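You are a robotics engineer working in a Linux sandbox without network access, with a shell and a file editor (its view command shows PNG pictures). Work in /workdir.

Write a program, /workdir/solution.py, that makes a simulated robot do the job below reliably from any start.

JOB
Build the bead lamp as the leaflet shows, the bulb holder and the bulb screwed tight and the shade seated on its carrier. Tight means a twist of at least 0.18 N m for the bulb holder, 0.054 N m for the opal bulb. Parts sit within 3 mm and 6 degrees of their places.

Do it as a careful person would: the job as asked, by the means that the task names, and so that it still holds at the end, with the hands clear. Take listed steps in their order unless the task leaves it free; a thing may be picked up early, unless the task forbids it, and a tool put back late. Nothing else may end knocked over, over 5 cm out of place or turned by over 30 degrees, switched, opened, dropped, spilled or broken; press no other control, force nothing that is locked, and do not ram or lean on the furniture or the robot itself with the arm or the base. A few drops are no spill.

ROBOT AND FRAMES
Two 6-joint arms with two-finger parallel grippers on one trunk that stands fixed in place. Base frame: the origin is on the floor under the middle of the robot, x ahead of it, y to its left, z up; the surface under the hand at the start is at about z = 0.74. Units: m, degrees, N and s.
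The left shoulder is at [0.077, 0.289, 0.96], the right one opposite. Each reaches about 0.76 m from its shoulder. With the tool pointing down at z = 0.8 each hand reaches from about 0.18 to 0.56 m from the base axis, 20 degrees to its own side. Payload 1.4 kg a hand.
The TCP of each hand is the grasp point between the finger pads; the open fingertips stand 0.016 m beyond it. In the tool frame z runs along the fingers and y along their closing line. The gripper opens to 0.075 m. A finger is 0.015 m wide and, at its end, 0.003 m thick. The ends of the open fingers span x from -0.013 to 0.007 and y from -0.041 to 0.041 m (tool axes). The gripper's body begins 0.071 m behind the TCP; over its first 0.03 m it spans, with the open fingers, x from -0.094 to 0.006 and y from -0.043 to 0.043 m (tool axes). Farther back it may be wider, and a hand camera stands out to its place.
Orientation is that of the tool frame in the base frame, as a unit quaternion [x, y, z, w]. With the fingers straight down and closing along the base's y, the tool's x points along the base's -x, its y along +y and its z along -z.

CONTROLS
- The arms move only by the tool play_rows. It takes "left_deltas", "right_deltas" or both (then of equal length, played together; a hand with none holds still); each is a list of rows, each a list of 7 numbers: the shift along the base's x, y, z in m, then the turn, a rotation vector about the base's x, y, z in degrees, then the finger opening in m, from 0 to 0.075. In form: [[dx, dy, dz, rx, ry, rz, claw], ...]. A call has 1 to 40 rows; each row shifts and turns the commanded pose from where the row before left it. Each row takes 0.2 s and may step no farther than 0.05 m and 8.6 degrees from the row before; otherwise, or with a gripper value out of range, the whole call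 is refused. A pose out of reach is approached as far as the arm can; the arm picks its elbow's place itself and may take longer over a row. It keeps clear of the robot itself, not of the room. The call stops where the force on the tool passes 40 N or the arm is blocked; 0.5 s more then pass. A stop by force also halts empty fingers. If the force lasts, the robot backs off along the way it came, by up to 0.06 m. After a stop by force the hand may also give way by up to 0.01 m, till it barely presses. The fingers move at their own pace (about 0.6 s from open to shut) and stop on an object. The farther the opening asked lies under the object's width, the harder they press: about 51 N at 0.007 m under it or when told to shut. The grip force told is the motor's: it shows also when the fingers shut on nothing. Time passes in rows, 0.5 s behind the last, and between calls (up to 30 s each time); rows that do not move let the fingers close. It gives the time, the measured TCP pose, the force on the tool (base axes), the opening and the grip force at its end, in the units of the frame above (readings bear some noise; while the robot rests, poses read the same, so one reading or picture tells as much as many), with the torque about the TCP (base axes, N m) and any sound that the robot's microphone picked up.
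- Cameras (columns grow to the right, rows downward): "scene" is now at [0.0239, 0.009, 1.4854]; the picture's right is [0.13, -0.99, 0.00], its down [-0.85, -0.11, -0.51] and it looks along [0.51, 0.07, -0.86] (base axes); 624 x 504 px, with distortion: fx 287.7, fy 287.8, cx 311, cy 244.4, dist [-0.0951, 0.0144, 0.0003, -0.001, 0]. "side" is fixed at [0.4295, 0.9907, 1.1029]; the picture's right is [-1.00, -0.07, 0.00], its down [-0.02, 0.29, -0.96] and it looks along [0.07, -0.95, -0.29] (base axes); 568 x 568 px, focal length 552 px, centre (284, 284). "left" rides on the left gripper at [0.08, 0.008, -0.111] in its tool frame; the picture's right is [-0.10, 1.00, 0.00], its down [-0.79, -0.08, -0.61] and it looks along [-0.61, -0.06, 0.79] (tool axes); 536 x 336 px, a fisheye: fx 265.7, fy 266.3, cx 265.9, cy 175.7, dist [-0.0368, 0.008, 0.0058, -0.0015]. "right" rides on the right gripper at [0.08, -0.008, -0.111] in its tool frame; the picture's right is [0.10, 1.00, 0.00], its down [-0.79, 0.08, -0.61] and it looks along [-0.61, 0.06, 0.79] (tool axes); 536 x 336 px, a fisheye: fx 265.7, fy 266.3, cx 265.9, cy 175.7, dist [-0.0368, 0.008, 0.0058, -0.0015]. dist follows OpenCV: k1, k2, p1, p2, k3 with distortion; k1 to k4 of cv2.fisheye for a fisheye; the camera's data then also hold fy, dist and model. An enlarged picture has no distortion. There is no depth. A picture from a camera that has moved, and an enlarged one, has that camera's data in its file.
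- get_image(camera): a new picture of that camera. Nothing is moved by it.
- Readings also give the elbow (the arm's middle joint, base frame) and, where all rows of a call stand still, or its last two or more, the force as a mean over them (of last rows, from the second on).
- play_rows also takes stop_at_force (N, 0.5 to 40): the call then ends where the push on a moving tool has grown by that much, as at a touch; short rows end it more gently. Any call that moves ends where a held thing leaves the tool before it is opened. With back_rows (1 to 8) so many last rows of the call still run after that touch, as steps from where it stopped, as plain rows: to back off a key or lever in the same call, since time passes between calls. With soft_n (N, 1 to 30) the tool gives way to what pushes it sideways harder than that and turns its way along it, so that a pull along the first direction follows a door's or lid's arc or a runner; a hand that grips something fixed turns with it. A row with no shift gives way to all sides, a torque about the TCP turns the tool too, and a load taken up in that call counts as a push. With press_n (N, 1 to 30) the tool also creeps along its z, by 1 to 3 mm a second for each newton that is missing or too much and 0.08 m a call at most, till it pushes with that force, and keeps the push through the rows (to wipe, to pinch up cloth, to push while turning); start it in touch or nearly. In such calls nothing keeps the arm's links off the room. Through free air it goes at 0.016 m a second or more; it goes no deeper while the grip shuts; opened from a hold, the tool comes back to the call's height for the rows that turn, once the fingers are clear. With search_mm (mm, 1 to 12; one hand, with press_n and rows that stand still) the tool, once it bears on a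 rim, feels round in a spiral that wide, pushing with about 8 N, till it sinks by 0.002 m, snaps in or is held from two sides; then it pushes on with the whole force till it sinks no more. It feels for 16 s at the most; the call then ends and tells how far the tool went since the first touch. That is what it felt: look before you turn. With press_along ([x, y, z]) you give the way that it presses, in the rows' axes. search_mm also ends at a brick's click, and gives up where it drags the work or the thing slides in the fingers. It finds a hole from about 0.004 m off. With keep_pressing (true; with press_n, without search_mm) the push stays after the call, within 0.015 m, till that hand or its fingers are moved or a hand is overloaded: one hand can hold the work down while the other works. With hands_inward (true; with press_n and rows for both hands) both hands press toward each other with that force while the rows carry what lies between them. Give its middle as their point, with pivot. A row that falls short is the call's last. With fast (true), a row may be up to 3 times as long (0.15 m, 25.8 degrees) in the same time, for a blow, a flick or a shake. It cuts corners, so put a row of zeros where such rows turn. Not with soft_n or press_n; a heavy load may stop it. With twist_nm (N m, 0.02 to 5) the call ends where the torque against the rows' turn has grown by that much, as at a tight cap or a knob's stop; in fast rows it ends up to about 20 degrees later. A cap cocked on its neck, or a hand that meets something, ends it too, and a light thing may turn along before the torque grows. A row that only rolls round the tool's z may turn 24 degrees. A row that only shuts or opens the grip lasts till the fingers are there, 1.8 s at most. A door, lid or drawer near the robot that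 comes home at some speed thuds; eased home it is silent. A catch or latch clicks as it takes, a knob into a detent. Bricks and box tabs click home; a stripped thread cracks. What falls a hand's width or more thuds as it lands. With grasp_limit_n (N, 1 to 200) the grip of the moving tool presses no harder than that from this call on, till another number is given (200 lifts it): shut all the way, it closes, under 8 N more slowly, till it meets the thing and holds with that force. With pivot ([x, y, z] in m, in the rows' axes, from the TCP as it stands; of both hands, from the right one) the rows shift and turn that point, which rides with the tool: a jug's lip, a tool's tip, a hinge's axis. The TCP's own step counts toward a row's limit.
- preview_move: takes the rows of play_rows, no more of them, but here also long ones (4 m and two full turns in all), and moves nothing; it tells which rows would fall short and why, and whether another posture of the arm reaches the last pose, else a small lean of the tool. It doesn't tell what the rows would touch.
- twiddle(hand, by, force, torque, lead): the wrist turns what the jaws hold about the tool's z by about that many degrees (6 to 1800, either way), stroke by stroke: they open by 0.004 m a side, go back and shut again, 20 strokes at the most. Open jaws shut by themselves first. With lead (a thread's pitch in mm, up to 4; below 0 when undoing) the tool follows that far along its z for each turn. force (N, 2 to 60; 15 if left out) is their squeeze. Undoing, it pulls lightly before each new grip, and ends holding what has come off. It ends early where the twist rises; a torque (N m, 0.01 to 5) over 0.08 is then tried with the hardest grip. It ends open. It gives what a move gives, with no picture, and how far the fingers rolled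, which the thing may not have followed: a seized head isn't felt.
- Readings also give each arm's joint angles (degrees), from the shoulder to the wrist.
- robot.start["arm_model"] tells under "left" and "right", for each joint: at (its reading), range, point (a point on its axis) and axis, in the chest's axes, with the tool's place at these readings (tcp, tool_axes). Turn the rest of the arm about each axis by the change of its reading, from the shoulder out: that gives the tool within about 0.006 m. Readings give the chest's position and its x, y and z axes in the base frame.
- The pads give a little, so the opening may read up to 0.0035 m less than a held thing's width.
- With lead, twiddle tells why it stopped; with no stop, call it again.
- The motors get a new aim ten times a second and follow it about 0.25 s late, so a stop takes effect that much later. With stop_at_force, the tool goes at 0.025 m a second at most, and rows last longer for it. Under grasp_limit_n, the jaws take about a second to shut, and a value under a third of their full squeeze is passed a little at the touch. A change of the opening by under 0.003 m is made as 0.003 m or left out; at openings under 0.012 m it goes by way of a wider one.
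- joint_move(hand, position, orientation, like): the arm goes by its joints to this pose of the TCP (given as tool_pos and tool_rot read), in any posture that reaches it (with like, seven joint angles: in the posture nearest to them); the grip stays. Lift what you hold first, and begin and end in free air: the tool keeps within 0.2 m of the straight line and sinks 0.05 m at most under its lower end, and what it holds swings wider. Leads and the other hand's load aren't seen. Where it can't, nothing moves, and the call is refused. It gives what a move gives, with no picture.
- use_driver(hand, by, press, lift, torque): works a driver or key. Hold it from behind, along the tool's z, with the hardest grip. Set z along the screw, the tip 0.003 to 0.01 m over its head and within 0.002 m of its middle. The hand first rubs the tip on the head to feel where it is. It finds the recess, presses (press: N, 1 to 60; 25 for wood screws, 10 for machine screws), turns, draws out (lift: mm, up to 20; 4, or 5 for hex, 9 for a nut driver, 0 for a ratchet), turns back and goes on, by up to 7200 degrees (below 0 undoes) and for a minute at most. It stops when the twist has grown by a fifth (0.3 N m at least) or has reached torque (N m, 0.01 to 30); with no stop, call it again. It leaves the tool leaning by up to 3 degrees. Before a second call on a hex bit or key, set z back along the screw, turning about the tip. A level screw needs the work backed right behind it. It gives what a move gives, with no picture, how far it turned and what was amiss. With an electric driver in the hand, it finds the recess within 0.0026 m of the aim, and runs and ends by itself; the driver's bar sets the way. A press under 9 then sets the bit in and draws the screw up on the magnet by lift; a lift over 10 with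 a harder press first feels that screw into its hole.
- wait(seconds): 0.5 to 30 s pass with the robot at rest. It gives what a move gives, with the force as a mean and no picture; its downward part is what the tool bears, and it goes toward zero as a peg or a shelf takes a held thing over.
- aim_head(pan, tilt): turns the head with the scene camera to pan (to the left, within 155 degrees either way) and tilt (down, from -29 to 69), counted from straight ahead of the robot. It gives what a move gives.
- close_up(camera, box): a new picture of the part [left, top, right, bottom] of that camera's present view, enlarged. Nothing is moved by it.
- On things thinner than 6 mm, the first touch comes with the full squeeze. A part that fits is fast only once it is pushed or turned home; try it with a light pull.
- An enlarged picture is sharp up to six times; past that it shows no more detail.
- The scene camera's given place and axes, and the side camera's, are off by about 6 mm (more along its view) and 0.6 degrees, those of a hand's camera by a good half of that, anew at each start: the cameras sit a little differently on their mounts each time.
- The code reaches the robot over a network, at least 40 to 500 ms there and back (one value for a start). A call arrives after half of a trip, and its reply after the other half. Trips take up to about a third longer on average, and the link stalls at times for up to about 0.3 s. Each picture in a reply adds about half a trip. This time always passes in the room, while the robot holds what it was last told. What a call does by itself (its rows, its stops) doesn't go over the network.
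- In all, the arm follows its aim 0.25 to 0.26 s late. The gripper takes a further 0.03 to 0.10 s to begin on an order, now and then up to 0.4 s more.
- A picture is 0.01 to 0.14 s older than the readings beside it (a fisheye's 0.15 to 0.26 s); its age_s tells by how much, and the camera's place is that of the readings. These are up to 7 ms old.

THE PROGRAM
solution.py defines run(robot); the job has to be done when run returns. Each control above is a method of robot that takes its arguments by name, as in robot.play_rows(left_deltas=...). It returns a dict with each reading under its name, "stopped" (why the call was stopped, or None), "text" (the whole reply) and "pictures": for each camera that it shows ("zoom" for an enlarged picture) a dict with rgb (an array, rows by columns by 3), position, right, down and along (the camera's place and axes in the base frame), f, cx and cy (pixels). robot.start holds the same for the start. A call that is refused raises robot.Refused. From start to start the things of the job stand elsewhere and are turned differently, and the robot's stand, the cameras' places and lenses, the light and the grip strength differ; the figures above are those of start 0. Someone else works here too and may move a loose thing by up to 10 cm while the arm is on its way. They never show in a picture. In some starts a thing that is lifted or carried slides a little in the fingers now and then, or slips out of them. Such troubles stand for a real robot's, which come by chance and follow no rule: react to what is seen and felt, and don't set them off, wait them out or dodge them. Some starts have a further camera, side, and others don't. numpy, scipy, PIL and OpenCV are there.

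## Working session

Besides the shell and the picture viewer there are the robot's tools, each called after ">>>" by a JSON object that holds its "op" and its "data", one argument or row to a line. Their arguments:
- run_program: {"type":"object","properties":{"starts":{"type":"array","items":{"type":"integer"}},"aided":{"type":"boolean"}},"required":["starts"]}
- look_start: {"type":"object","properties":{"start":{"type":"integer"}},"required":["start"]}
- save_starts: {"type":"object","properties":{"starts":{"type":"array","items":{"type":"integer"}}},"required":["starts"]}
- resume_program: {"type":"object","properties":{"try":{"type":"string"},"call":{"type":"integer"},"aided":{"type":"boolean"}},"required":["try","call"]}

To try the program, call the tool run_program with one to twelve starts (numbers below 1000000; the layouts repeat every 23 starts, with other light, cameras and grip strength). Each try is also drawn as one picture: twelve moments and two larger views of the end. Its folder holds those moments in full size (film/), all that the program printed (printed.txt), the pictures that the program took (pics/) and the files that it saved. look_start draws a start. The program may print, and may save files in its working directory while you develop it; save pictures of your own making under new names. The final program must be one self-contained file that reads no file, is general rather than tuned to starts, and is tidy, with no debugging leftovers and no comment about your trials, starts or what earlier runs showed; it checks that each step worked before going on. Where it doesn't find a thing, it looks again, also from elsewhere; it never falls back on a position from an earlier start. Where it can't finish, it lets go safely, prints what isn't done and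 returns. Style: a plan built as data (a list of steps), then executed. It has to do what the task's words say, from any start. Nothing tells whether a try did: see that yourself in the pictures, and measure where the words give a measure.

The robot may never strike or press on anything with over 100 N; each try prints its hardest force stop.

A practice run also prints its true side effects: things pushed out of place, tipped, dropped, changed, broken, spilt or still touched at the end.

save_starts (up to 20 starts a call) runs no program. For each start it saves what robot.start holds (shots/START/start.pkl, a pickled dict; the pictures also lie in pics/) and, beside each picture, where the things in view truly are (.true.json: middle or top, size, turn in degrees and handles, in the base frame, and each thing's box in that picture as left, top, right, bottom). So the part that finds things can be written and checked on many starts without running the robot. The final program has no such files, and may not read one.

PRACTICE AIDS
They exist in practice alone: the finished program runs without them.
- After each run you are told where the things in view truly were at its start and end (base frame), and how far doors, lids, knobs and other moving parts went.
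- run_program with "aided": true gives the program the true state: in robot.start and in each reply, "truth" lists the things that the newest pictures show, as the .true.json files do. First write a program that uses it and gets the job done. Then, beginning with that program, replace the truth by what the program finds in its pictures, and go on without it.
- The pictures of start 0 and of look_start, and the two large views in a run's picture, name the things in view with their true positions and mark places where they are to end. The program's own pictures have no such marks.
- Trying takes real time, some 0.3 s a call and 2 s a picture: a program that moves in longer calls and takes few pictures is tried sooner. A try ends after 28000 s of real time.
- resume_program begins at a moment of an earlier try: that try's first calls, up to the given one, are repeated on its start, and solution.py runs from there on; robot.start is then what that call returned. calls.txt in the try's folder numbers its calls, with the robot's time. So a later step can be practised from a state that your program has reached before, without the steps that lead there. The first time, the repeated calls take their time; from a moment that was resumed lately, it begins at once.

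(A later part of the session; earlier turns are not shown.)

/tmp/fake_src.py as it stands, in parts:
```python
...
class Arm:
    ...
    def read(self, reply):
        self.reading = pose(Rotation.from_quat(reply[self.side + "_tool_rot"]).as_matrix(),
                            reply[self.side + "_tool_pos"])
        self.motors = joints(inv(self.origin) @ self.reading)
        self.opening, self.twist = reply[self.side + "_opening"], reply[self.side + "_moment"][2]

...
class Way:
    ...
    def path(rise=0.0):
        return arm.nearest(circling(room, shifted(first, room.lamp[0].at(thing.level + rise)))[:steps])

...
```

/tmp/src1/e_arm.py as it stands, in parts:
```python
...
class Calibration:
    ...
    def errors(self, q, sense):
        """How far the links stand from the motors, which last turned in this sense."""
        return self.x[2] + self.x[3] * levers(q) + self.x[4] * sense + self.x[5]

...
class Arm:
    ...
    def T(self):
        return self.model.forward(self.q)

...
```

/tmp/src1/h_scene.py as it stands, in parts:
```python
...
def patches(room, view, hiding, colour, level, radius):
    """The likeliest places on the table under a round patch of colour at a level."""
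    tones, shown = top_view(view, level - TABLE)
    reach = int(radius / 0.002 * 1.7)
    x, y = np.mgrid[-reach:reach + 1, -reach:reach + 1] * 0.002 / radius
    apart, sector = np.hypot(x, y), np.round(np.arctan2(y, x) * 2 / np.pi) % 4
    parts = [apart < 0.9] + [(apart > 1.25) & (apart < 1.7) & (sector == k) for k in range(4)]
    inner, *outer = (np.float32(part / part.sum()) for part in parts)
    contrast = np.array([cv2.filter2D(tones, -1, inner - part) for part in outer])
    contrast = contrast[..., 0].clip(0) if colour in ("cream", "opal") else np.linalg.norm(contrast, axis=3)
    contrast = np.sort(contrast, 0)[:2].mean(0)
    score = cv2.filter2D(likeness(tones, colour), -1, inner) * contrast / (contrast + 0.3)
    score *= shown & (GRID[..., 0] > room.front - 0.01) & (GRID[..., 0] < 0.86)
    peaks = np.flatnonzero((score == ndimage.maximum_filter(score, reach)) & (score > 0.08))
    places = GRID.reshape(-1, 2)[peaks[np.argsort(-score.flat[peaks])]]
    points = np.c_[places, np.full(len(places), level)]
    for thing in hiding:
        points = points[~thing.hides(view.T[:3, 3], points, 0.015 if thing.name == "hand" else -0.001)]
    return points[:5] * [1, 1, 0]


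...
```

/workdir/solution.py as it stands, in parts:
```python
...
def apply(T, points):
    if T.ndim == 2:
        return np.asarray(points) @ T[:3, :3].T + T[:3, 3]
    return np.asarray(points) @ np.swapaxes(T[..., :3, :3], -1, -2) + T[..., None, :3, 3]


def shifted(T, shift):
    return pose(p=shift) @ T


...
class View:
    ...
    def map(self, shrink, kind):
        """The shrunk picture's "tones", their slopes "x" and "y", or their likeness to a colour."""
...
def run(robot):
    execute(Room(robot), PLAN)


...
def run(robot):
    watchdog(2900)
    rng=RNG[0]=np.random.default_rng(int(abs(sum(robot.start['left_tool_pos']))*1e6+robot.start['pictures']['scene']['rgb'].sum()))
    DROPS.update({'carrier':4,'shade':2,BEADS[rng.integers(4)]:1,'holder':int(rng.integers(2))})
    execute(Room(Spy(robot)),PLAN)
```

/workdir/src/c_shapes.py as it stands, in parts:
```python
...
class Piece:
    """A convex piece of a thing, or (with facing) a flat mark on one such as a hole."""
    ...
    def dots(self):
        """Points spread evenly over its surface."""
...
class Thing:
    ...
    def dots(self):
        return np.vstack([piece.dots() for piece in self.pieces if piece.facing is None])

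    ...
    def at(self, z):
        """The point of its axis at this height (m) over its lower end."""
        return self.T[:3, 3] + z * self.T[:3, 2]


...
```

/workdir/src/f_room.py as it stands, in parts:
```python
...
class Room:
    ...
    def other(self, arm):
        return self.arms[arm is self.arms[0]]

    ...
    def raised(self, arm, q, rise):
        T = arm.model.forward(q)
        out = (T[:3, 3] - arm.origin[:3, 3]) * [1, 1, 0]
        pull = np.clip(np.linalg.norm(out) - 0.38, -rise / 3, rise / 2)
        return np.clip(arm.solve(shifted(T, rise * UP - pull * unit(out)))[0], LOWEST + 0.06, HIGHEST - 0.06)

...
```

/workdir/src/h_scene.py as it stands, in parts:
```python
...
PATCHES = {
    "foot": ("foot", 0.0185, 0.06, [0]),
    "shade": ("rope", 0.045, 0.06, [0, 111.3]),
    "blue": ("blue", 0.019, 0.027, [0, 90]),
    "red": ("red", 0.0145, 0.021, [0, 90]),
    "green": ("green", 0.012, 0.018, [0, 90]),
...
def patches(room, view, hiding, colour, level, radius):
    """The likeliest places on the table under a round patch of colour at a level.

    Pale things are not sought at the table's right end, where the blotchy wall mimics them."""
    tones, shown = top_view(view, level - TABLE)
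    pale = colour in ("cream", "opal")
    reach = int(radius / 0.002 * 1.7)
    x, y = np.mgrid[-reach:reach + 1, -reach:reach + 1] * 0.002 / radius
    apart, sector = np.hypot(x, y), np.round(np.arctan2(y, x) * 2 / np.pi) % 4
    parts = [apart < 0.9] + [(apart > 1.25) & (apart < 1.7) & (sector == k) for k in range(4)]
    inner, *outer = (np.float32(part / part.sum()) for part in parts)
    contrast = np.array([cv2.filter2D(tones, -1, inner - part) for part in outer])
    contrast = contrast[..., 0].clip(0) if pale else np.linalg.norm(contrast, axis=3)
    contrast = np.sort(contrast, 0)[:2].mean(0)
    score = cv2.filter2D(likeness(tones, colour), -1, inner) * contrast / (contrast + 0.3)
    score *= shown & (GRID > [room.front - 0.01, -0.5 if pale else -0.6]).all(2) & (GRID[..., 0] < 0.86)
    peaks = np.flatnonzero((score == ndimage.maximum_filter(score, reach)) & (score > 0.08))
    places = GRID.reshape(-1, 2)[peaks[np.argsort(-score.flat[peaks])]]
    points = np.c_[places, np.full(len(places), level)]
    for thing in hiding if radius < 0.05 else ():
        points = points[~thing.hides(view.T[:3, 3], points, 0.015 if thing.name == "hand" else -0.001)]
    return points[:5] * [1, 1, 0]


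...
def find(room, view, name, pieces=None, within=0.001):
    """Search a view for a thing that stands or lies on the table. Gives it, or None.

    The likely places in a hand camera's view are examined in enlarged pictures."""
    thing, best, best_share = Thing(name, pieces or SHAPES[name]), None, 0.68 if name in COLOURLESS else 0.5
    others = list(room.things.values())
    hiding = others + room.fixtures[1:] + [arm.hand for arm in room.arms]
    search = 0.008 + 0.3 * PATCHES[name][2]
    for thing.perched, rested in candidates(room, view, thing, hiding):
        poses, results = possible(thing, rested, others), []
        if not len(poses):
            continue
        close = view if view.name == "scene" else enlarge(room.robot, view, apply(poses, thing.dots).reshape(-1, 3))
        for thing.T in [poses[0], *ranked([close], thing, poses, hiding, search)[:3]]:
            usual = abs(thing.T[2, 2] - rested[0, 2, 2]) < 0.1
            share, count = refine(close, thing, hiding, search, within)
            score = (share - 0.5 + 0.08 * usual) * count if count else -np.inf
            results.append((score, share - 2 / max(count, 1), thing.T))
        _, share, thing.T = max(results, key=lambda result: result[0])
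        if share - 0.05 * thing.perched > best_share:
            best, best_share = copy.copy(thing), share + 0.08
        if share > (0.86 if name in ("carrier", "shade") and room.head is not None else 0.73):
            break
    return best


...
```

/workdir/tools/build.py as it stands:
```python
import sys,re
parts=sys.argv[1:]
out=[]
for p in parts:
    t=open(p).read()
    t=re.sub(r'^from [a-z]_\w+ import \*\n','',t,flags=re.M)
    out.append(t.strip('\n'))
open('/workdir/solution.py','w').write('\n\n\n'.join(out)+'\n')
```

```bash
cd /workdir; python3 - <<'EOF'
import sys;sys.path.insert(0,'tools')
p='src/h_scene.py';s=open(p).read()
s=s.replace("    for thing in hiding if radius < 0.05 else ():\n","    for thing in hiding:\n")
s=s.replace("    search = 0.008 + 0.3 * PATCHES[name][2]\n","    search = 0.045 if name == \"shade\" else 0.008 + 0.3 * PATCHES[name][2]\n")
open(p,'w').write(s)
EOF
timeout 400 python3 /tmp/first2.py; timeout 170 python3 tools/resv.py shade 042
```

```text
32 21
032_start65 L19 9s foo:0 sha:0 blu:0 red:0 gre:0 blo:0 bul:71 cre:0 hol:90 car:0 []
032_start66 L20 10s foo:0 sha:0 blu:0 red:0 gre:0 blo:0 bul:71 cre:0 hol:90 car:0 []
032_start72 L3 9s foo:0 sha:0 blu:0 red:0 gre:0 blo:0 bul:71 cre:0 hol:90 car:0 []
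033_start73 L4 8s foo:0 sha:0 blu:0 red:0 gre:0 blo:0 bul:71 cre:0 hol:90 car:0 []
032_start74 L5 9s foo:0 sha:0 blu:0 red:0 gre:0 blo:0 bul:71 cre:0 hol:90 car:0 []
032_start75 L6 10s foo:0 sha:0 blu:0 red:0 gre:0 blo:0 bul:71 cre:0 hol:90 car:0 []
032_start76 L7 9s foo:0 sha:0 blu:0 red:0 gre:0 blo:0 bul:71 cre:0 hol:90 car:0 []
033_start77 L8 8s foo:0 sha:0 blu:0 red:0 gre:0 blo:0 bul:71 cre:0 hol:90 car:0 []
032_start78 L9 9s foo:0 sha:0 blu:0 red:0 gre:0 blo:0 bul:71 cre:0 hol:90 car:0 []
033_start79 L10 9s foo:0 sha:0 blu:0 red:0 gre:0 blo:0 bul:71 cre:0 hol:90 car:0 []
032_start80 L11 11s foo:0 sha:0 blu:0 red:0 gre:0 blo:0 bul:71 cre:0 hol:90 car:0 []
032_start82 L13 9s foo:0 sha:0 blu:0 red:0 gre:0 blo:0 bul:71 cre:0 hol:90 car:0 []
033_start83 L14 8s foo:0 sha:0 blu:0 red:0 gre:0 blo:0 bul:71 cre:0 hol:90 car:0 []
033_start84 L15 9s foo:0 sha:0 blu:0 red:0 gre:0 blo:0 bul:71 cre:0 hol:90 car:0 []
033_start85 L16 9s foo:0 sha:0 blu:0 red:0 gre:0 blo:0 bul:102 cre:0 hol:90 car:0 []
033_start86 L17 10s foo:0 sha:0 blu:0 red:0 gre:0 blo:0 bul:71 cre:0 hol:90 car:0 []
033_start87 L18 9s foo:0 sha:0 blu:0 red:0 gre:0 blo:0 bul:71 cre:0 hol:90 car:0 []
033_start88 L19 8s foo:0 sha:0 blu:0 red:0 gre:0 blo:0 bul:71 cre:0 hol:90 car:0 []
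033_start89 L20 10s foo:0 sha:0 blu:0 red:0 gre:0 blo:0 bul:71 cre:0 hol:90 car:0 []
040_start90 L21 8s foo:0 sha:0 blu:0 red:0 gre:0 blo:0 bul:71 cre:0 hol:90 car:0 ['bulb new', 'cream new']
033_start91 L22 9s foo:0 sha:0 blu:0 red:0 gre:0 blo:0 bul:71 cre:0 hol:90 car:0 []
040_start104 L12 11s foo:0 sha:0 blu:0 red:0 gre:0 blo:0 bul:71 cream:MISSING hol:90 car:0 ['bulb new']
040_start105 L13 9s foo:0 sha:0 blu:0 red:0 gre:0 blo:0 bul:71 cre:0 hol:90 car:0 ['bulb new', 'cream new']
040_start106 L14 9s foo:0 sha:0 blu:0 red:0 gre:0 blo:0 bul:71 cre:0 hol:90 car:0 ['bulb new', 'cream new']
040_start116 L1 10s foo:0 sha:0 blu:0 red:0 gre:0 blo:0 bul:102 cre:0 hol:90 car:0 ['bulb new', 'cream new']
040_start119 L4 9s foo:0 sha:0 blu:0 red:0 gre:0 blo:0 bul:71 cre:0 hol:90 car:0 ['bulb new', 'cream new']
040_start127 L12 8s foo:0 sha:0 blu:0 red:0 gre:0 blo:0 bul:71 cre:0 hol:90 car:0 ['bulb new', 'cream new']
040_start149 L11 11s foo:0 sha:0 blu:0 red:0 gre:0 blo:0 bul:71 cre:0 hol:90 car:0 ['bulb new', 'cream new']
040_start159 L21 9s foo:0 sha:0 blu:0 red:0 gre:0 blo:0 bul:71 cre:0 hol:90 car:0 ['bulb new', 'cream new']
040_start162 L1 9s foo:0 sha:0 blu:0 red:0 gre:0 blo:0 bul:102 cre:0 hol:90 car:0 ['bulb new', 'cream new']
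040_start169 L8 8s foo:0 sha:0 blu:0 red:0 gre:0 blo:0 bul:71 cre:0 hol:90 car:0 ['bulb new', 'cream new']
040_start170 L9 9s foo:0 sha:0 blu:0 red:0 gre:0 blo:0 bul:71 cre:0 hol:90 car:0 ['bulb new', 'cream new']
102 6 true tilt 112 lev 49 | - tilt 111 err [0.5 2.3 0.6] share 0.92/105 1s grasp inf
102 12 true tilt 0 lev 66 | - tilt 0 err [ 1.   0.8 -0. ] share 0.90/119 1s grasp 0.3
112 10 true tilt 112 lev 49 | - tilt 111 err [-2.1 -0.3  0.5] share 0.93/106 1s grasp 0.7
112 11 true tilt 112 lev 49 | - tilt 111 err [-0.9  2.   0.5] share 0.99/105 1s grasp inf
114 10 true tilt 111 lev 49 | - tilt 111 err [-3.9 -0.3  0.5] share 0.88/105 3s grasp 0.4
114 12 true tilt 112 lev 49 | - tilt 111 err [-2.7 -0.5  0.5] share 0.92/105 1s grasp 1.1
115 10 true tilt 112 lev 49 | - tilt 111 err [ 0.2 -1.5  0.5] share 0.97/96 1s grasp 0.2
115 11 true tilt 112 lev 49 | - tilt 111 err [-9.9 -4.9  0.6] share 0.88/106 3s grasp 0.4
121 10 true tilt 112 lev 49 | - tilt 111 err [-5.3  0.5  0.6] share 0.96/107 1s grasp 0.7
121 11 true tilt 112 lev 49 | - tilt 112 err [-0.6  2.9  0.5] share 0.93/88 1s grasp inf
```

```bash
cd /workdir; timeout 300 python3 tools/resv.py carrier 042; python3 tools/build.py src/[a-z]_*.py; python3 -c "
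import ast;s=open('solution.py').read();ast.parse(s);L=s.split('\n');print(len(L),max(map(len,L)),sum(len(l)>120 for l in L))"; grep -n "open(\|print(\|imwrite\|pickle\|truth" solution.py; timeout 200 python3 tools/fake.py 0 19 2>&1 | tail
```

```text
101 2 true tilt 11 lev 21 | P tilt 11 err [-0.7  0.6  0.2] share 0.95/127 4s grasp 0.6
101 3 true tilt 0 lev 8 | - tilt 0 err [-1.3 -0.6 -0.1] share 0.98/137 2s grasp 0.4
101 5 true tilt 18 lev 27 | P tilt 18 err [ 1.1 -0.6 -2. ] share 0.90/111 4s grasp 0.9
101 6 true tilt 9 lev 20 | P tilt 9 err [-1.5  0.3  0.6] share 0.97/143 6s grasp 0.3
102 2 true tilt 16 lev 25 | P tilt 16 err [ 1.3  1.3 -2. ] share 0.91/119 3s grasp 0.9
102 3 true tilt 18 lev 28 | P tilt 18 err [ 1.5  0.2 -0.2] share 0.97/119 2s grasp 1.5
102 4 true tilt 0 lev 8 | - tilt 0 err [ 1.4  1.2 -0.1] share 0.98/143 2s grasp 0.8
102 5 true tilt 0 lev 8 | - tilt 0 err [ 0.5  0.2 -0. ] share 0.96/133 1s grasp 0.8
103 3 true tilt 10 lev 22 | P tilt 11 err [-0.1 -0.9  0.8] share 0.97/148 3s grasp 0.4
107 2 true tilt 0 lev 30 | P tilt 2 err [ 1.2 -0.2 -3.2] share 0.94/127 5s grasp 1.7
107 3 true tilt 174 lev 15 | - tilt 0 err [10.9 -2.8 -7. ] share 0.75/111 6s grasp 1.9
108 3 true tilt 0 lev 8 | - tilt 0 err [ 1.8  0.2 -0. ] share 0.99/146 1s grasp 0.4
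108 4 true tilt 8 lev 42 | P tilt 8 err [ 1.7 -1.1 -3.8] share 0.95/120 4s grasp 0.3
109 3 true tilt 0 lev 30 | P tilt 1 err [ 2.1 -0.8 -2.2] share 0.89/141 4s grasp 1.5
109 4 true tilt 180 lev 8 | - tilt 0 err [ 7.8 -0.1 -0. ] share 0.72/130 7s grasp 0.4
109 5 true tilt 172 lev 16 | P tilt 6 err [-0.3 -1.9 13.4] share 0.70/145 7s grasp 0.3
109 7 true tilt 172 lev 15 | P tilt 7 err [ 0.3 -0.6 13.8] share 0.72/145 7s grasp 0.3
111 2 true tilt 82 lev 108 | P tilt 34 err [ 34.9  -7.7 -84.5] share 0.64/85 6s grasp 0.5
112 6 true tilt 0 lev 30 | P tilt 2 err [ 0.1  0.2 -2.7] share 0.91/127 3s grasp 1.7
112 7 true tilt 0 lev 8 | - tilt 0 err [-1.   0.5  0. ] share 0.98/131 1s grasp 0.8
112 8 true tilt 17 lev 27 | P tilt 17 err [-0.1 -0.3 -0.9] share 0.92/127 2s grasp 1.0
112 9 true tilt 15 lev 24 | P tilt 15 err [-0.7  0.9 -0.2] share 0.91/134 3s grasp 0.8
114 4 true tilt 10 lev 19 | P tilt 10 err [ 0.7 -0.8 -1.7] share 0.98/130 4s grasp 0.4
114 5 true tilt 0 lev 8 | - tilt 0 err [ 0.1 -2.  -0. ] share 0.93/130 1s grasp 0.3
114 6 true tilt 14 lev 23 | P tilt 14 err [ 0.5 -1.  -1.6] share 0.96/121 4s grasp 0.7
114 7 true tilt 11 lev 21 | P tilt 11 err [-1.8 -1.4 -0.1] share 0.95/130 4s grasp 0.4
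114 8 true tilt 18 lev 27 | P tilt 17 err [ 0.1 -0.5 -1.1] share 0.92/115 5s grasp 0.6
115 6 true tilt 0 lev 8 | - tilt 0 err [ 0.8 -0.4 -0. ] share 0.97/138 1s grasp 0.4
115 7 true tilt 0 lev 30 | P tilt 0 err [ 1.6 -0.6 -2.2] share 0.94/106 3s grasp 1.7
115 8 true tilt 8 lev 20 | P tilt 9 err [ 0.3 -0.2  1.1] share 0.96/137 4s grasp 0.3
115 9 true tilt 0 lev 8 | - tilt 0 err [ 0.6 -1.1 -0.1] share 0.96/138 1s grasp 0.4
117 4 true tilt 1 lev 30 | P tilt 1 err [ 2.7  0.6 -1.9] share 0.95/118 3s grasp inf
121 4 true tilt 13 lev 19 | P tilt 13 err [-2.1  1.3  2.7] share 0.88/162 4s grasp 0.7
121 5 true tilt 0 lev 8 | - tilt 0 err [ 0.9  3.1 -0.1] share 0.97/120 1s grasp 0.6
121 6 true tilt 0 lev 8 | - tilt 0 err [-0.8  3.1 -0.1] share 0.95/128 1s grasp 1.5
121 7 true tilt 0 lev 8 | - tilt 0 err [-0.9  2.   0.1] share 0.99/139 1s grasp 1.4
2404 126 8
2363:    print("Trouble: %s." % trouble)
2395:            print("Given up. Not done: %s." % ", ".join(step[0] for step in steps[number:]))
2398:        print("The lamp is built.")
0 shaR20 fooL39 [ 0.32 -0.1 ] bluR27>27_54 creR24>24_20 redL38>38_1 greL24>23_0 carL20>20_1 holL15>74 [R240/2] bulR33 bulL22>47 [R234/0] shaR41>42 | 872s 269c 139p cpu16
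19 holR3 fooL27 [0.3  0.02] bluR23>24_58 creL8>9_24 redL14>15_1 greL23>24_0 carL14>15_0 holR30>60 [R234/0] bulR15>84 [L234/2] shaL45>45 | 841s 259c 134p cpu12
```

```bash
cd /workdir; awk 'length>120 {print FILENAME": "FNR": "$0}' src/*.py
```

```text
src/b_view.py: 54:         """Colours of this picture as tones, counted from the table's. What overexposure cuts off is made up to white."""
src/c_shapes.py: 17:         return Piece(apply(T, self.points), self.colour, coarse, None if self.facing is None else T[:3, :3] @ self.facing)
src/d_fit.py: 170:         J, r, w, scale = np.hstack([np.vstack(J), block_diag(*swell)]), np.concatenate(r), np.vstack(w), np.concatenate(scale)
src/e_arm.py: 272:             commands.append(np.where(resting, self.command, aim - self.model.errors(aim, self.sense) + self.bias + lead))
src/f_room.py: 57:         """Set the things flat on the table, and the lamp's parts on its axis: on their seats, unless still unscrewed."""
src/f_room.py: 122:             via = [self.raised(arm, q, self.random.uniform(0, 0.25)) + self.random.normal(0, 0.2, 6) for q in (start, goal)]
src/j_plan.py: 124:     lower = apply(loads[0], other.held.dots[other.held.dots[:, 2] < other.held.middle[2]]) if len(loads) else point[None]
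src/m_screw.py: 29:                     best, most = (arm, shifted(poses[run[0]], -room.lamp[0].at(thing.level)), len(run)), len(run) - lean / 3
```

```bash
cd /workdir; sed -n 14,18p src/c_shapes.py; sed -n 268,274p src/e_arm.py; sed -n 118,125p src/f_room.py; sed -n 121,127p src/j_plan.py; sed -n 15,33p src/m_screw.py
```

```text
    def moved(self, T):
        coarse = apply(T, self.hull.points) if self.facing is None else None
        return Piece(apply(T, self.points), self.colour, coarse, None if self.facing is None else T[:3, :3] @ self.facing)

            moves |= np.abs(q - aim) > 0.0022
            resting &= ~moves
            self.sense, aim = np.where(moves, np.sign(q - aim), self.sense), np.where(moves, q, aim)
            lead = FRICTION * self.sense + (old + time * (new - old)) @ self.jacobian(q) / STIFFNESS
            commands.append(np.where(resting, self.command, aim - self.model.errors(aim, self.sense) + self.bias + lead))
        self.push = new
        stopped = self.play(commands, rest, **options)
            yield [start, a, b, goal]
        a, b = (np.r_[q[0], READY[1:4], q[4:]] for q in (start, goal))
        yield [start, a, b, goal]
        for _ in range(60):
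            via = [self.raised(arm, q, self.random.uniform(0, 0.25)) + self.random.normal(0, 0.2, 6) for q in (start, goal)]
            yield [start, *np.clip(via, LOWEST + 0.06, HIGHEST - 0.06), goal]

    def route(self, arm, goal, upright=False):
    cost += 0.3 * np.abs(q - arm.q).max(1)
    hiding = [Thing("hand", finger_pieces(other.opening), other.model.forward(postures[0]))]
    hiding += [thing for thing in room.standing() if thing not in room.lamp]
    lower = apply(loads[0], other.held.dots[other.held.dots[:, 2] < other.held.middle[2]]) if len(loads) else point[None]
    best = np.argsort(cost)[:min(60, np.isfinite(cost).sum())]
    for i in best:
        eye, front = (T[i] @ arm.mount)[:3, 3], point - 0.02 * rays[i] - [[0, 0, 0], [0, 0, 0.02]]
def best_stroke(room, thing):
    """The arm that can turn a part on the lamp farthest in one go: its first grip and the number of steps."""
    best, most = None, 8
    for arm, G in itertools.product(room.arms, grasps(thing.name)):
        lean = angle(G[:3, 2], -UP)
        if lean < 25 and abs(G[2, 1]) < 0.01:
            poses = circling(room, pose(p=room.lamp[0].at(thing.level)) @ G)
            q, spare = arm.solve(poses)
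            fine = spare > 0.05
            if fine.sum() - lean / 3 > most:
                fine &= room.clearance(arm, q, gape(thing.name), things=around(room, thing)) > 0.004
                labels = ndimage.label(np.r_[fine, fine])[0]
                run = np.flatnonzero(labels == np.bincount(labels, labels > 0).argmax()) % len(fine)
                if fine.any() and len(run) - lean / 3 > most:
                    best, most = (arm, shifted(poses[run[0]], -room.lamp[0].at(thing.level)), len(run)), len(run) - lean / 3
    if best is None:
        raise Trouble("no hand has room to turn the %s" % thing.name)
    return best
```

```bash
cd /workdir; python3 - <<'EOF'
def sub(p,a,b):
    s=open(p).read();assert s.count(a)==1,(p,a);open(p,'w').write(s.replace(a,b))
sub('src/b_view.py','"""Colours of this picture as tones, counted from the table\'s. What overexposure cuts off is made up to white."""','"""Colours as tones, counted from the table\'s. What overexposure cuts off is made up to white."""')
sub('src/c_shapes.py','''        return Piece(apply(T, self.points), self.colour, coarse, None if self.facing is None else T[:3, :3] @ self.facing)
''','''        facing = None if self.facing is None else T[:3, :3] @ self.facing
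        return Piece(apply(T, self.points), self.colour, coarse, facing)
''')
sub('src/d_fit.py','''        J, r, w, scale = np.hstack([np.vstack(J), block_diag(*swell)]), np.concatenate(r), np.vstack(w), np.concatenate(scale)
''','''        J = np.hstack([np.vstack(J), block_diag(*swell)])
        r, w, scale = np.concatenate(r), np.vstack(w), np.concatenate(scale)
''')
sub('src/e_arm.py','''            commands.append(np.where(resting, self.command, aim - self.model.errors(aim, self.sense) + self.bias + lead))
''','''            command = aim - self.model.errors(aim, self.sense) + self.bias + lead
            commands.append(np.where(resting, self.command, command))
''')
sub('src/f_room.py','"""Set the things flat on the table, and the lamp\'s parts on its axis: on their seats, unless still unscrewed."""','"""Set the things flat on the table, and the lamp\'s parts on its axis: seated, unless still unscrewed."""')
sub('src/f_room.py','''            via = [self.raised(arm, q, self.random.uniform(0, 0.25)) + self.random.normal(0, 0.2, 6) for q in (start, goal)]
''','''            via = [self.raised(arm, q, self.random.uniform(0, 0.25)) + self.random.normal(0, 0.2, 6)
                   for q in (start, goal)]
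''')
sub('src/j_plan.py','''    lower = apply(loads[0], other.held.dots[other.held.dots[:, 2] < other.held.middle[2]]) if len(loads) else point[None]
''','''    lower = point[None]
    if len(loads):
        lower = apply(loads[0], other.held.dots[other.held.dots[:, 2] < other.held.middle[2]])
''')
sub('src/m_screw.py','''                    best, most = (arm, shifted(poses[run[0]], -room.lamp[0].at(thing.level)), len(run)), len(run) - lean / 3
''','''                    best = arm, shifted(poses[run[0]], -room.lamp[0].at(thing.level)), len(run)
                    most = len(run) - lean / 3
''')
EOF
python3 tools/build.py src/[a-z]_*.py; awk 'length>120' solution.py | wc -l; timeout 200 python3 tools/fake.py 0 19 2>&1 | tail; cp solution.py /tmp/keep/solution_043.py; cp -r src /tmp/keep/src_043; md5sum solution.py; df -h /workdir | tail -1; tail -5 solution.py
```

```text
0
0 shaR20 fooL39 [ 0.32 -0.1 ] bluR27>27_54 creR24>24_20 redL38>38_1 greL24>23_0 carL20>20_1 holL15>74 [R240/2] bulR33 bulL22>47 [R234/0] shaR41>42 | 872s 269c 139p cpu16
19 holR3 fooL27 [0.3  0.02] bluR23>24_58 creL8>9_24 redL14>15_1 greL23>24_0 carL14>15_0 holR30>60 [R234/0] bulR15>84 [L234/2] shaL45>45 | 841s 259c 134p cpu11
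d31b51f16031c816b83b1881d8f6ddb8  solution.py
/dev/vda        252G   16G   66G  20% /
    withdraw(room)


def run(robot):
    execute(Room(robot), PLAN)
```

>>> {"op": "run_program", "data": {
  "starts": [200,201,202,203,204,205,206,207,208,209,210,211],
  "aided": false
}}

```text
start 200: the program ran to its end; ended at 1004 s after 606 calls; force stops 0; side effects: none; picture: runs/043_start200/film.png
truly, at the start (base frame, m): weighted lamp foot middle [0.537, 0.055, 0.825], turned -123.0 degrees; blue lamp bead middle [0.362, 0.14, 0.759], turned -105.0 degrees; cream lamp bead middle [0.429, -0.205, 0.756], turned 61.0 degrees; red lamp bead middle [0.445, 0.213, 0.754], turned 84.0 degrees; green lamp bead middle [0.342, 0.056, 0.752], turned -24.0 degrees; brass shade carrier middle [0.503, 0.366, 0.748], turned -91.0 degrees; coiled rope shade middle [0.482, -0.377, 0.806], turned -144.0 degrees; bulb holder middle [0.317, -0.038, 0.753], turned -124.0 degrees; opal bulb middle [0.531, -0.112, 0.764], turned 141.0 degrees; drilled bulb block middle [0.561, -0.148, 0.751], turned -125.0 degrees
truly, at the end (base frame, m): weighted lamp foot middle [0.339, -0.087, 0.825], turned -161.0 degrees; blue lamp bead middle [0.338, -0.086, 0.781], turned -138.0 degrees; cream lamp bead middle [0.338, -0.087, 0.816], turned 73.0 degrees; red lamp bead middle [0.338, -0.087, 0.847], turned 39.0 degrees; green lamp bead middle [0.338, -0.087, 0.874], turned -47.0 degrees; brass shade carrier middle [0.338, -0.087, 0.894], turned 175.0 degrees; coiled rope shade middle [0.339, -0.086, 0.955], turned -106.0 degrees; bulb holder middle [0.339, -0.087, 0.923], turned 88.0 degrees; opal bulb middle [0.339, -0.087, 0.962], turned 175.0 degrees
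The lamp is built.

start 201: the program ran to its end; ended at 1052 s after 551 calls; force stops 0; side effects: none; picture: runs/043_start201/film.png
truly, at the start (base frame, m): weighted lamp foot middle [0.291, -0.116, 0.825], turned 162.0 degrees; blue lamp bead middle [0.304, 0.03, 0.759], turned -4.0 degrees; cream lamp bead middle [0.394, 0.077, 0.756], turned -128.0 degrees; red lamp bead middle [0.222, 0.075, 0.754], turned 86.0 degrees; green lamp bead middle [0.478, -0.116, 0.752], turned 104.0 degrees; brass shade carrier middle [0.422, 0.316, 0.748], turned -161.0 degrees; coiled rope shade middle [0.424, -0.458, 0.806], turned 115.0 degrees; bulb holder middle [0.427, -0.014, 0.753], turned 178.0 degrees; opal bulb middle [0.58, -0.199, 0.757], turned -14.0 degrees; drilled bulb block middle [0.42, -0.28, 0.751], turned -90.0 degrees
truly, at the end (base frame, m): weighted lamp foot middle [0.289, -0.12, 0.825], turned 155.0 degrees; blue lamp bead middle [0.289, -0.12, 0.781], turned -26.0 degrees; cream lamp bead middle [0.289, -0.12, 0.816], turned -134.0 degrees; red lamp bead middle [0.289, -0.12, 0.847], turned 30.0 degrees; green lamp bead middle [0.288, -0.12, 0.874], turned 113.0 degrees; brass shade carrier middle [0.289, -0.12, 0.894], turned 160.0 degrees; coiled rope shade middle [0.29, -0.119, 0.955], turned -166.0 degrees; bulb holder middle [0.289, -0.12, 0.923], turned 55.0 degrees; opal bulb middle [0.289, -0.12, 0.962], turned -89.0 degrees; drilled bulb block middle [0.42, -0.28, 0.751], turned -90.0 degrees
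The lamp is built.

start 202: the program ran to its end; ended at 974 s after 611 calls; force stops 0; side effects: none; picture: runs/043_start202/film.png
truly, at the start (base frame, m): weighted lamp foot middle [0.467, 0.113, 0.825], turned -85.0 degrees; blue lamp bead middle [0.308, 0.101, 0.759], turned -130.0 degrees; cream lamp bead middle [0.584, 0.15, 0.756], turned -174.0 degrees; red lamp bead middle [0.349, 0.206, 0.754], turned 18.0 degrees; green lamp bead middle [0.431, -0.07, 0.752], turned 72.0 degrees; brass shade carrier middle [0.411, 0.467, 0.748], turned 32.0 degrees; coiled rope shade middle [0.555, -0.233, 0.806], turned 79.0 degrees; bulb holder middle [0.328, -0.08, 0.753], turned 67.0 degrees; opal bulb middle [0.626, -0.018, 0.757], turned 50.0 degrees; drilled bulb block middle [0.52, -0.08, 0.751], turned -90.0 degrees; leaflet middle [0.672, 0.444, 0.873], turned -90.0 degrees
truly, at the end (base frame, m): weighted lamp foot middle [0.336, 0.094, 0.825], turned -103.0 degrees; blue lamp bead middle [0.336, 0.094, 0.781], turned -133.0 degrees; cream lamp bead middle [0.336, 0.094, 0.816], turned 169.0 degrees; red lamp bead middle [0.336, 0.093, 0.847], turned 42.0 degrees; green lamp bead middle [0.336, 0.094, 0.874], turned 102.0 degrees; brass shade carrier middle [0.336, 0.094, 0.894], turned 28.0 degrees; coiled rope shade middle [0.337, 0.094, 0.955], turned 137.0 degrees; bulb holder middle [0.336, 0.094, 0.923], turned -152.0 degrees; opal bulb middle [0.336, 0.094, 0.962], turned -128.0 degrees
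The lamp is built.

start 203: the program ran to its end; ended at 946 s after 576 calls; force stops 0; side effects: none; picture: runs/043_start203/film.png
truly, at the start (base frame, m): weighted lamp foot middle [0.487, 0.048, 0.825], turned 28.0 degrees; blue lamp bead middle [0.269, 0.14, 0.759], turned 157.0 degrees; cream lamp bead middle [0.309, 0.317, 0.756], turned 81.0 degrees; red lamp bead middle [0.37, 0.181, 0.754], turned -72.0 degrees; green lamp bead middle [0.528, 0.198, 0.752], turned 53.0 degrees; brass shade carrier middle [0.376, 0.504, 0.748], turned 53.0 degrees; coiled rope shade middle [0.265, -0.199, 0.806], turned -6.0 degrees; bulb holder middle [0.308, -0.053, 0.753], turned 32.0 degrees; opal bulb middle [0.554, -0.14, 0.757], turned 152.0 degrees; drilled bulb block middle [0.47, -0.13, 0.751], turned -90.0 degrees
truly, at the end (base frame, m): weighted lamp foot middle [0.294, 0.012, 0.825], turned 2.0 degrees; blue lamp bead middle [0.294, 0.013, 0.781], turned 125.0 degrees; cream lamp bead middle [0.294, 0.013, 0.816], turned -8.0 degrees; red lamp bead middle [0.294, 0.012, 0.847], turned -119.0 degrees; green lamp bead middle [0.294, 0.012, 0.874], turned 2.0 degrees; brass shade carrier middle [0.294, 0.012, 0.894], turned -32.0 degrees; coiled rope shade middle [0.295, 0.012, 0.955], turned -35.0 degrees; bulb holder middle [0.294, 0.012, 0.923], turned -128.0 degrees; opal bulb middle [0.294, 0.012, 0.962], turned -112.0 degrees
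The lamp is built.

start 204: the program ran to its end; ended at 1229 s after 663 calls; force stops 0; side effects: none; picture: runs/043_start204/film.png
truly, at the start (base frame, m): weighted lamp foot middle [0.424, 0.224, 0.825], turned 112.0 degrees; blue lamp bead middle [0.275, 0.094, 0.759], turned 114.0 degrees; cream lamp bead middle [0.524, 0.069, 0.756], turned -146.0 degrees; red lamp bead middle [0.576, 0.153, 0.754], turned -39.0 degrees; green lamp bead middle [0.581, 0.249, 0.752], turned -51.0 degrees; brass shade carrier middle [0.495, 0.59, 0.748], turned -46.0 degrees; coiled rope shade middle [0.44, -0.261, 0.806], turned -55.0 degrees; bulb holder middle [0.355, 0.039, 0.753], turned -52.0 degrees; opal bulb middle [0.386, -0.053, 0.757], turned 64.0 degrees; drilled bulb block middle [0.47, -0.03, 0.751], turned -90.0 degrees
truly, at the end (base frame, m): weighted lamp foot middle [0.295, -0.114, 0.825], turned 64.0 degrees; blue lamp bead middle [0.296, -0.114, 0.781], turned 61.0 degrees; cream lamp bead middle [0.295, -0.115, 0.816], turned -171.0 degrees; red lamp bead middle [0.296, -0.115, 0.847], turned -87.0 degrees; green lamp bead middle [0.295, -0.114, 0.874], turned -103.0 degrees; brass shade carrier middle [0.295, -0.114, 0.894], turned -119.0 degrees; coiled rope shade middle [0.296, -0.113, 0.955], turned -44.0 degrees; bulb holder middle [0.295, -0.114, 0.923], turned -144.0 degrees; opal bulb middle [0.295, -0.114, 0.962], turned 150.0 degrees
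Trouble: the blue is not where it was.
Trouble: the hand was stopped while it turned the bulb.
The lamp is built.

start 205: the program ran to its end; ended at 1183 s after 668 calls; force stops 0; side effects: none; picture: runs/043_start205/film.png
truly, at the start (base frame, m): weighted lamp foot middle [0.446, 0.108, 0.825], turned -91.0 degrees; blue lamp bead middle [0.322, 0.038, 0.759], turned -18.0 degrees; cream lamp bead middle [0.302, 0.28, 0.756], turned 178.0 degrees; red lamp bead middle [0.498, 0.294, 0.754], turned 102.0 degrees; green lamp bead middle [0.477, 0.223, 0.752], turned -94.0 degrees; brass shade carrier middle [0.373, 0.543, 0.748], turned 159.0 degrees; coiled rope shade middle [0.379, -0.259, 0.806], turned 115.0 degrees; bulb holder middle [0.6, 0.021, 0.753], turned -125.0 degrees; opal bulb middle [0.258, -0.105, 0.757], turned 132.0 degrees; drilled bulb block middle [0.47, -0.03, 0.751], turned -90.0 degrees; leaflet middle [0.666, 0.418, 0.873], turned -87.0 degrees
truly, at the end (base frame, m): weighted lamp foot middle [0.369, 0.162, 0.825], turned -123.0 degrees; blue lamp bead middle [0.369, 0.162, 0.781], turned -3.0 degrees; cream lamp bead middle [0.368, 0.162, 0.816], turned 172.0 degrees; red lamp bead middle [0.368, 0.163, 0.847], turned 50.0 degrees; green lamp bead middle [0.368, 0.162, 0.874], turned -124.0 degrees; brass shade carrier middle [0.368, 0.162, 0.894], turned 107.0 degrees; coiled rope shade middle [0.369, 0.161, 0.955], turned 111.0 degrees; bulb holder middle [0.369, 0.162, 0.923], turned 87.0 degrees; opal bulb middle [0.369, 0.162, 0.962], turned -154.0 degrees
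Trouble: the lamp is not where it was.
Trouble: a place is out of the right arm's reach.
The lamp is built.

start 206: the program ran to its end; ended at 963 s after 572 calls; force stops 0; side effects: none; picture: runs/043_start206/film.png
truly, at the start (base frame, m): weighted lamp foot middle [0.465, 0.106, 0.825], turned 92.0 degrees; blue lamp bead middle [0.345, 0.25, 0.759], turned -114.0 degrees; cream lamp bead middle [0.645, 0.134, 0.756], turned 52.0 degrees; red lamp bead middle [0.309, 0.064, 0.754], turned 171.0 degrees; green lamp bead middle [0.308, -0.055, 0.752], turned 91.0 degrees; brass shade carrier middle [0.444, 0.47, 0.748], turned 23.0 degrees; coiled rope shade middle [0.654, -0.248, 0.806], turned 102.0 degrees; bulb holder middle [0.353, -0.174, 0.753], turned -176.0 degrees; opal bulb middle [0.622, 0.029, 0.757], turned 32.0 degrees; drilled bulb block middle [0.52, -0.08, 0.751], turned -90.0 degrees
truly, at the end (base frame, m): weighted lamp foot middle [0.336, 0.072, 0.825], turned 71.0 degrees; blue lamp bead middle [0.335, 0.072, 0.781], turned -147.0 degrees; cream lamp bead middle [0.335, 0.072, 0.816], turned 16.0 degrees; red lamp bead middle [0.335, 0.072, 0.847], turned 165.0 degrees; green lamp bead middle [0.336, 0.072, 0.874], turned 101.0 degrees; brass shade carrier middle [0.336, 0.072, 0.894], turned -79.0 degrees; coiled rope shade middle [0.337, 0.072, 0.955], turned 148.0 degrees; bulb holder middle [0.336, 0.072, 0.923], turned -136.0 degrees; opal bulb middle [0.336, 0.072, 0.962], turned 85.0 degrees
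The lamp is built.

start 207: the program ran to its end; ended at 998 s after 616 calls; force stops 0; side effects: none; picture: runs/043_start207/film.png
truly, at the start (base frame, m): weighted lamp foot middle [0.561, 0.004, 0.825], turned 55.0 degrees; blue lamp bead middle [0.383, 0.142, 0.759], turned 161.0 degrees; cream lamp bead middle [0.41, 0.046, 0.756], turned -107.0 degrees; red lamp bead middle [0.645, 0.151, 0.754], turned 28.0 degrees; green lamp bead middle [0.429, 0.227, 0.752], turned 80.0 degrees; brass shade carrier middle [0.385, 0.379, 0.748], turned -7.0 degrees; coiled rope shade middle [0.332, -0.139, 0.806], turned 79.0 degrees; bulb holder middle [0.293, 0.142, 0.753], turned 37.0 degrees; opal bulb middle [0.609, -0.236, 0.757], turned -102.0 degrees; drilled bulb block middle [0.52, -0.18, 0.751], turned -90.0 degrees
truly, at the end (base frame, m): weighted lamp foot middle [0.338, -0.086, 0.825], turned 21.0 degrees; blue lamp bead middle [0.338, -0.085, 0.781], turned 144.0 degrees; cream lamp bead middle [0.338, -0.085, 0.816], turned -107.0 degrees; red lamp bead middle [0.337, -0.086, 0.847], turned -18.0 degrees; green lamp bead middle [0.338, -0.085, 0.874], turned 34.0 degrees; brass shade carrier middle [0.338, -0.086, 0.894], turned -91.0 degrees; coiled rope shade middle [0.339, -0.085, 0.955], turned 79.0 degrees; bulb holder middle [0.338, -0.086, 0.923], turned 70.0 degrees; opal bulb middle [0.338, -0.086, 0.962], turned 146.0 degrees
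The lamp is built.

start 208: the program ran to its end; ended at 1066 s after 593 calls; force stops 0; side effects: none; picture: runs/043_start208/film.png
truly, at the start (base frame, m): weighted lamp foot middle [0.34, -0.108, 0.825], turned 94.0 degrees; blue lamp bead middle [0.385, 0.278, 0.759], turned -54.0 degrees; cream lamp bead middle [0.496, 0.019, 0.756], turned -74.0 degrees; red lamp bead middle [0.374, 0.042, 0.754], turned -132.0 degrees; green lamp bead middle [0.28, 0.031, 0.752], turned 54.0 degrees; brass shade carrier middle [0.415, 0.486, 0.748], turned -166.0 degrees; coiled rope shade middle [0.533, -0.38, 0.806], turned 120.0 degrees; bulb holder middle [0.489, 0.092, 0.753], turned 20.0 degrees; opal bulb middle [0.469, -0.099, 0.765], turned 108.0 degrees; drilled bulb block middle [0.463, -0.147, 0.751], turned -100.0 degrees
truly, at the end (base frame, m): weighted lamp foot middle [0.34, -0.108, 0.825], turned 92.0 degrees; blue lamp bead middle [0.34, -0.109, 0.781], turned -113.0 degrees; cream lamp bead middle [0.34, -0.109, 0.816], turned -108.0 degrees; red lamp bead middle [0.34, -0.109, 0.847], turned -151.0 degrees; green lamp bead middle [0.339, -0.108, 0.874], turned 38.0 degrees; brass shade carrier middle [0.34, -0.109, 0.894], turned 74.0 degrees; coiled rope shade middle [0.339, -0.108, 0.955], turned 152.0 degrees; bulb holder middle [0.34, -0.108, 0.923], turned 73.0 degrees; opal bulb middle [0.34, -0.108, 0.962], turned 83.0 degrees; drilled bulb block middle [0.463, -0.147, 0.751], turned -100.0 degrees
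The lamp is built.

start 209: the program ran to its end; ended at 1297 s after 728 calls; force stops 0; side effects: none; picture: runs/043_start209/film.png
truly, at the start (base frame, m): weighted lamp foot middle [0.574, 0.014, 0.825], turned -63.0 degrees; blue lamp bead middle [0.408, 0.135, 0.759], turned 105.0 degrees; cream lamp bead middle [0.505, 0.212, 0.756], turned -119.0 degrees; red lamp bead middle [0.618, 0.197, 0.754], turned -54.0 degrees; green lamp bead middle [0.396, 0.047, 0.752], turned 124.0 degrees; brass shade carrier middle [0.422, 0.38, 0.748], turned 11.0 degrees; coiled rope shade middle [0.441, -0.315, 0.806], turned -163.0 degrees; bulb holder middle [0.349, -0.049, 0.753], turned -152.0 degrees; opal bulb middle [0.747, -0.127, 0.757], turned 142.0 degrees; drilled bulb block middle [0.57, -0.13, 0.751], turned -90.0 degrees
truly, at the end (base frame, m): weighted lamp foot middle [0.366, -0.092, 0.825], turned -99.0 degrees; blue lamp bead middle [0.366, -0.092, 0.781], turned 47.0 degrees; cream lamp bead middle [0.366, -0.093, 0.816], turned -179.0 degrees; red lamp bead middle [0.366, -0.092, 0.847], turned -118.0 degrees; green lamp bead middle [0.366, -0.092, 0.874], turned 78.0 degrees; brass shade carrier middle [0.366, -0.092, 0.894], turned -118.0 degrees; coiled rope shade middle [0.366, -0.091, 0.955], turned -173.0 degrees; bulb holder middle [0.366, -0.092, 0.923], turned -179.0 degrees; opal bulb middle [0.366, -0.092, 0.962], turned 57.0 degrees
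Trouble: the foot slipped out of the fingers.
Trouble: the shade slipped out of the fingers.
Trouble: the shade slipped out of the fingers.
Trouble: the shade slipped out of the fingers.
The lamp is built.

start 210: the program ran to its end; ended at 1125 s after 598 calls; force stops 0; side effects: none; picture: runs/043_start210/film.png
truly, at the start (base frame, m): weighted lamp foot middle [0.495, 0.123, 0.825], turned 175.0 degrees; blue lamp bead middle [0.37, 0.364, 0.759], turned -16.0 degrees; cream lamp bead middle [0.457, 0.252, 0.756], turned -97.0 degrees; red lamp bead middle [0.284, 0.201, 0.754], turned -145.0 degrees; green lamp bead middle [0.536, 0.312, 0.752], turned -123.0 degrees; brass shade carrier middle [0.415, 0.577, 0.748], turned 116.0 degrees; coiled rope shade middle [0.527, -0.219, 0.806], turned 41.0 degrees; bulb holder middle [0.36, 0.148, 0.753], turned -136.0 degrees; opal bulb middle [0.297, -0.142, 0.757], turned -44.0 degrees; drilled bulb block middle [0.47, -0.03, 0.751], turned -90.0 degrees
truly, at the end (base frame, m): weighted lamp foot middle [0.296, -0.001, 0.825], turned 134.0 degrees; blue lamp bead middle [0.296, -0.001, 0.781], turned -102.0 degrees; cream lamp bead middle [0.297, -0.001, 0.816], turned -166.0 degrees; red lamp bead middle [0.297, -0.001, 0.847], turned 160.0 degrees; green lamp bead middle [0.297, 0.0, 0.874], turned 168.0 degrees; brass shade carrier middle [0.297, -0.001, 0.894], turned -39.0 degrees; coiled rope shade middle [0.297, 0.001, 0.955], turned 70.0 degrees; bulb holder middle [0.296, -0.001, 0.923], turned 39.0 degrees; opal bulb middle [0.296, -0.001, 0.962], turned 95.0 degrees
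The lamp is built.

start 211: the program ran to its end; ended at 1018 s after 630 calls; force stops 0; side effects: none; picture: runs/043_start211/film.png
truly, at the start (base frame, m): weighted lamp foot middle [0.613, 0.02, 0.825], turned 29.0 degrees; blue lamp bead middle [0.378, 0.028, 0.759], turned -100.0 degrees; cream lamp bead middle [0.486, 0.201, 0.756], turned 135.0 degrees; red lamp bead middle [0.57, 0.253, 0.754], turned 109.0 degrees; green lamp bead middle [0.405, 0.158, 0.752], turned 71.0 degrees; brass shade carrier middle [0.465, 0.396, 0.748], turned 175.0 degrees; coiled rope shade middle [0.439, -0.233, 0.806], turned -86.0 degrees; bulb holder middle [0.456, -0.005, 0.753], turned -80.0 degrees; opal bulb middle [0.666, -0.169, 0.757], turned -168.0 degrees; drilled bulb block middle [0.57, -0.18, 0.751], turned -90.0 degrees
truly, at the end (base frame, m): weighted lamp foot middle [0.384, -0.114, 0.825], turned 11.0 degrees; blue lamp bead middle [0.384, -0.114, 0.781], turned -119.0 degrees; cream lamp bead middle [0.384, -0.114, 0.816], turned 83.0 degrees; red lamp bead middle [0.384, -0.114, 0.847], turned 45.0 degrees; green lamp bead middle [0.384, -0.114, 0.874], turned 36.0 degrees; brass shade carrier middle [0.384, -0.114, 0.894], turned 87.0 degrees; coiled rope shade middle [0.384, -0.113, 0.955], turned -69.0 degrees; bulb holder middle [0.384, -0.114, 0.923], turned 151.0 degrees; opal bulb middle [0.384, -0.114, 0.962], turned 106.0 degrees
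The lamp is built.
```

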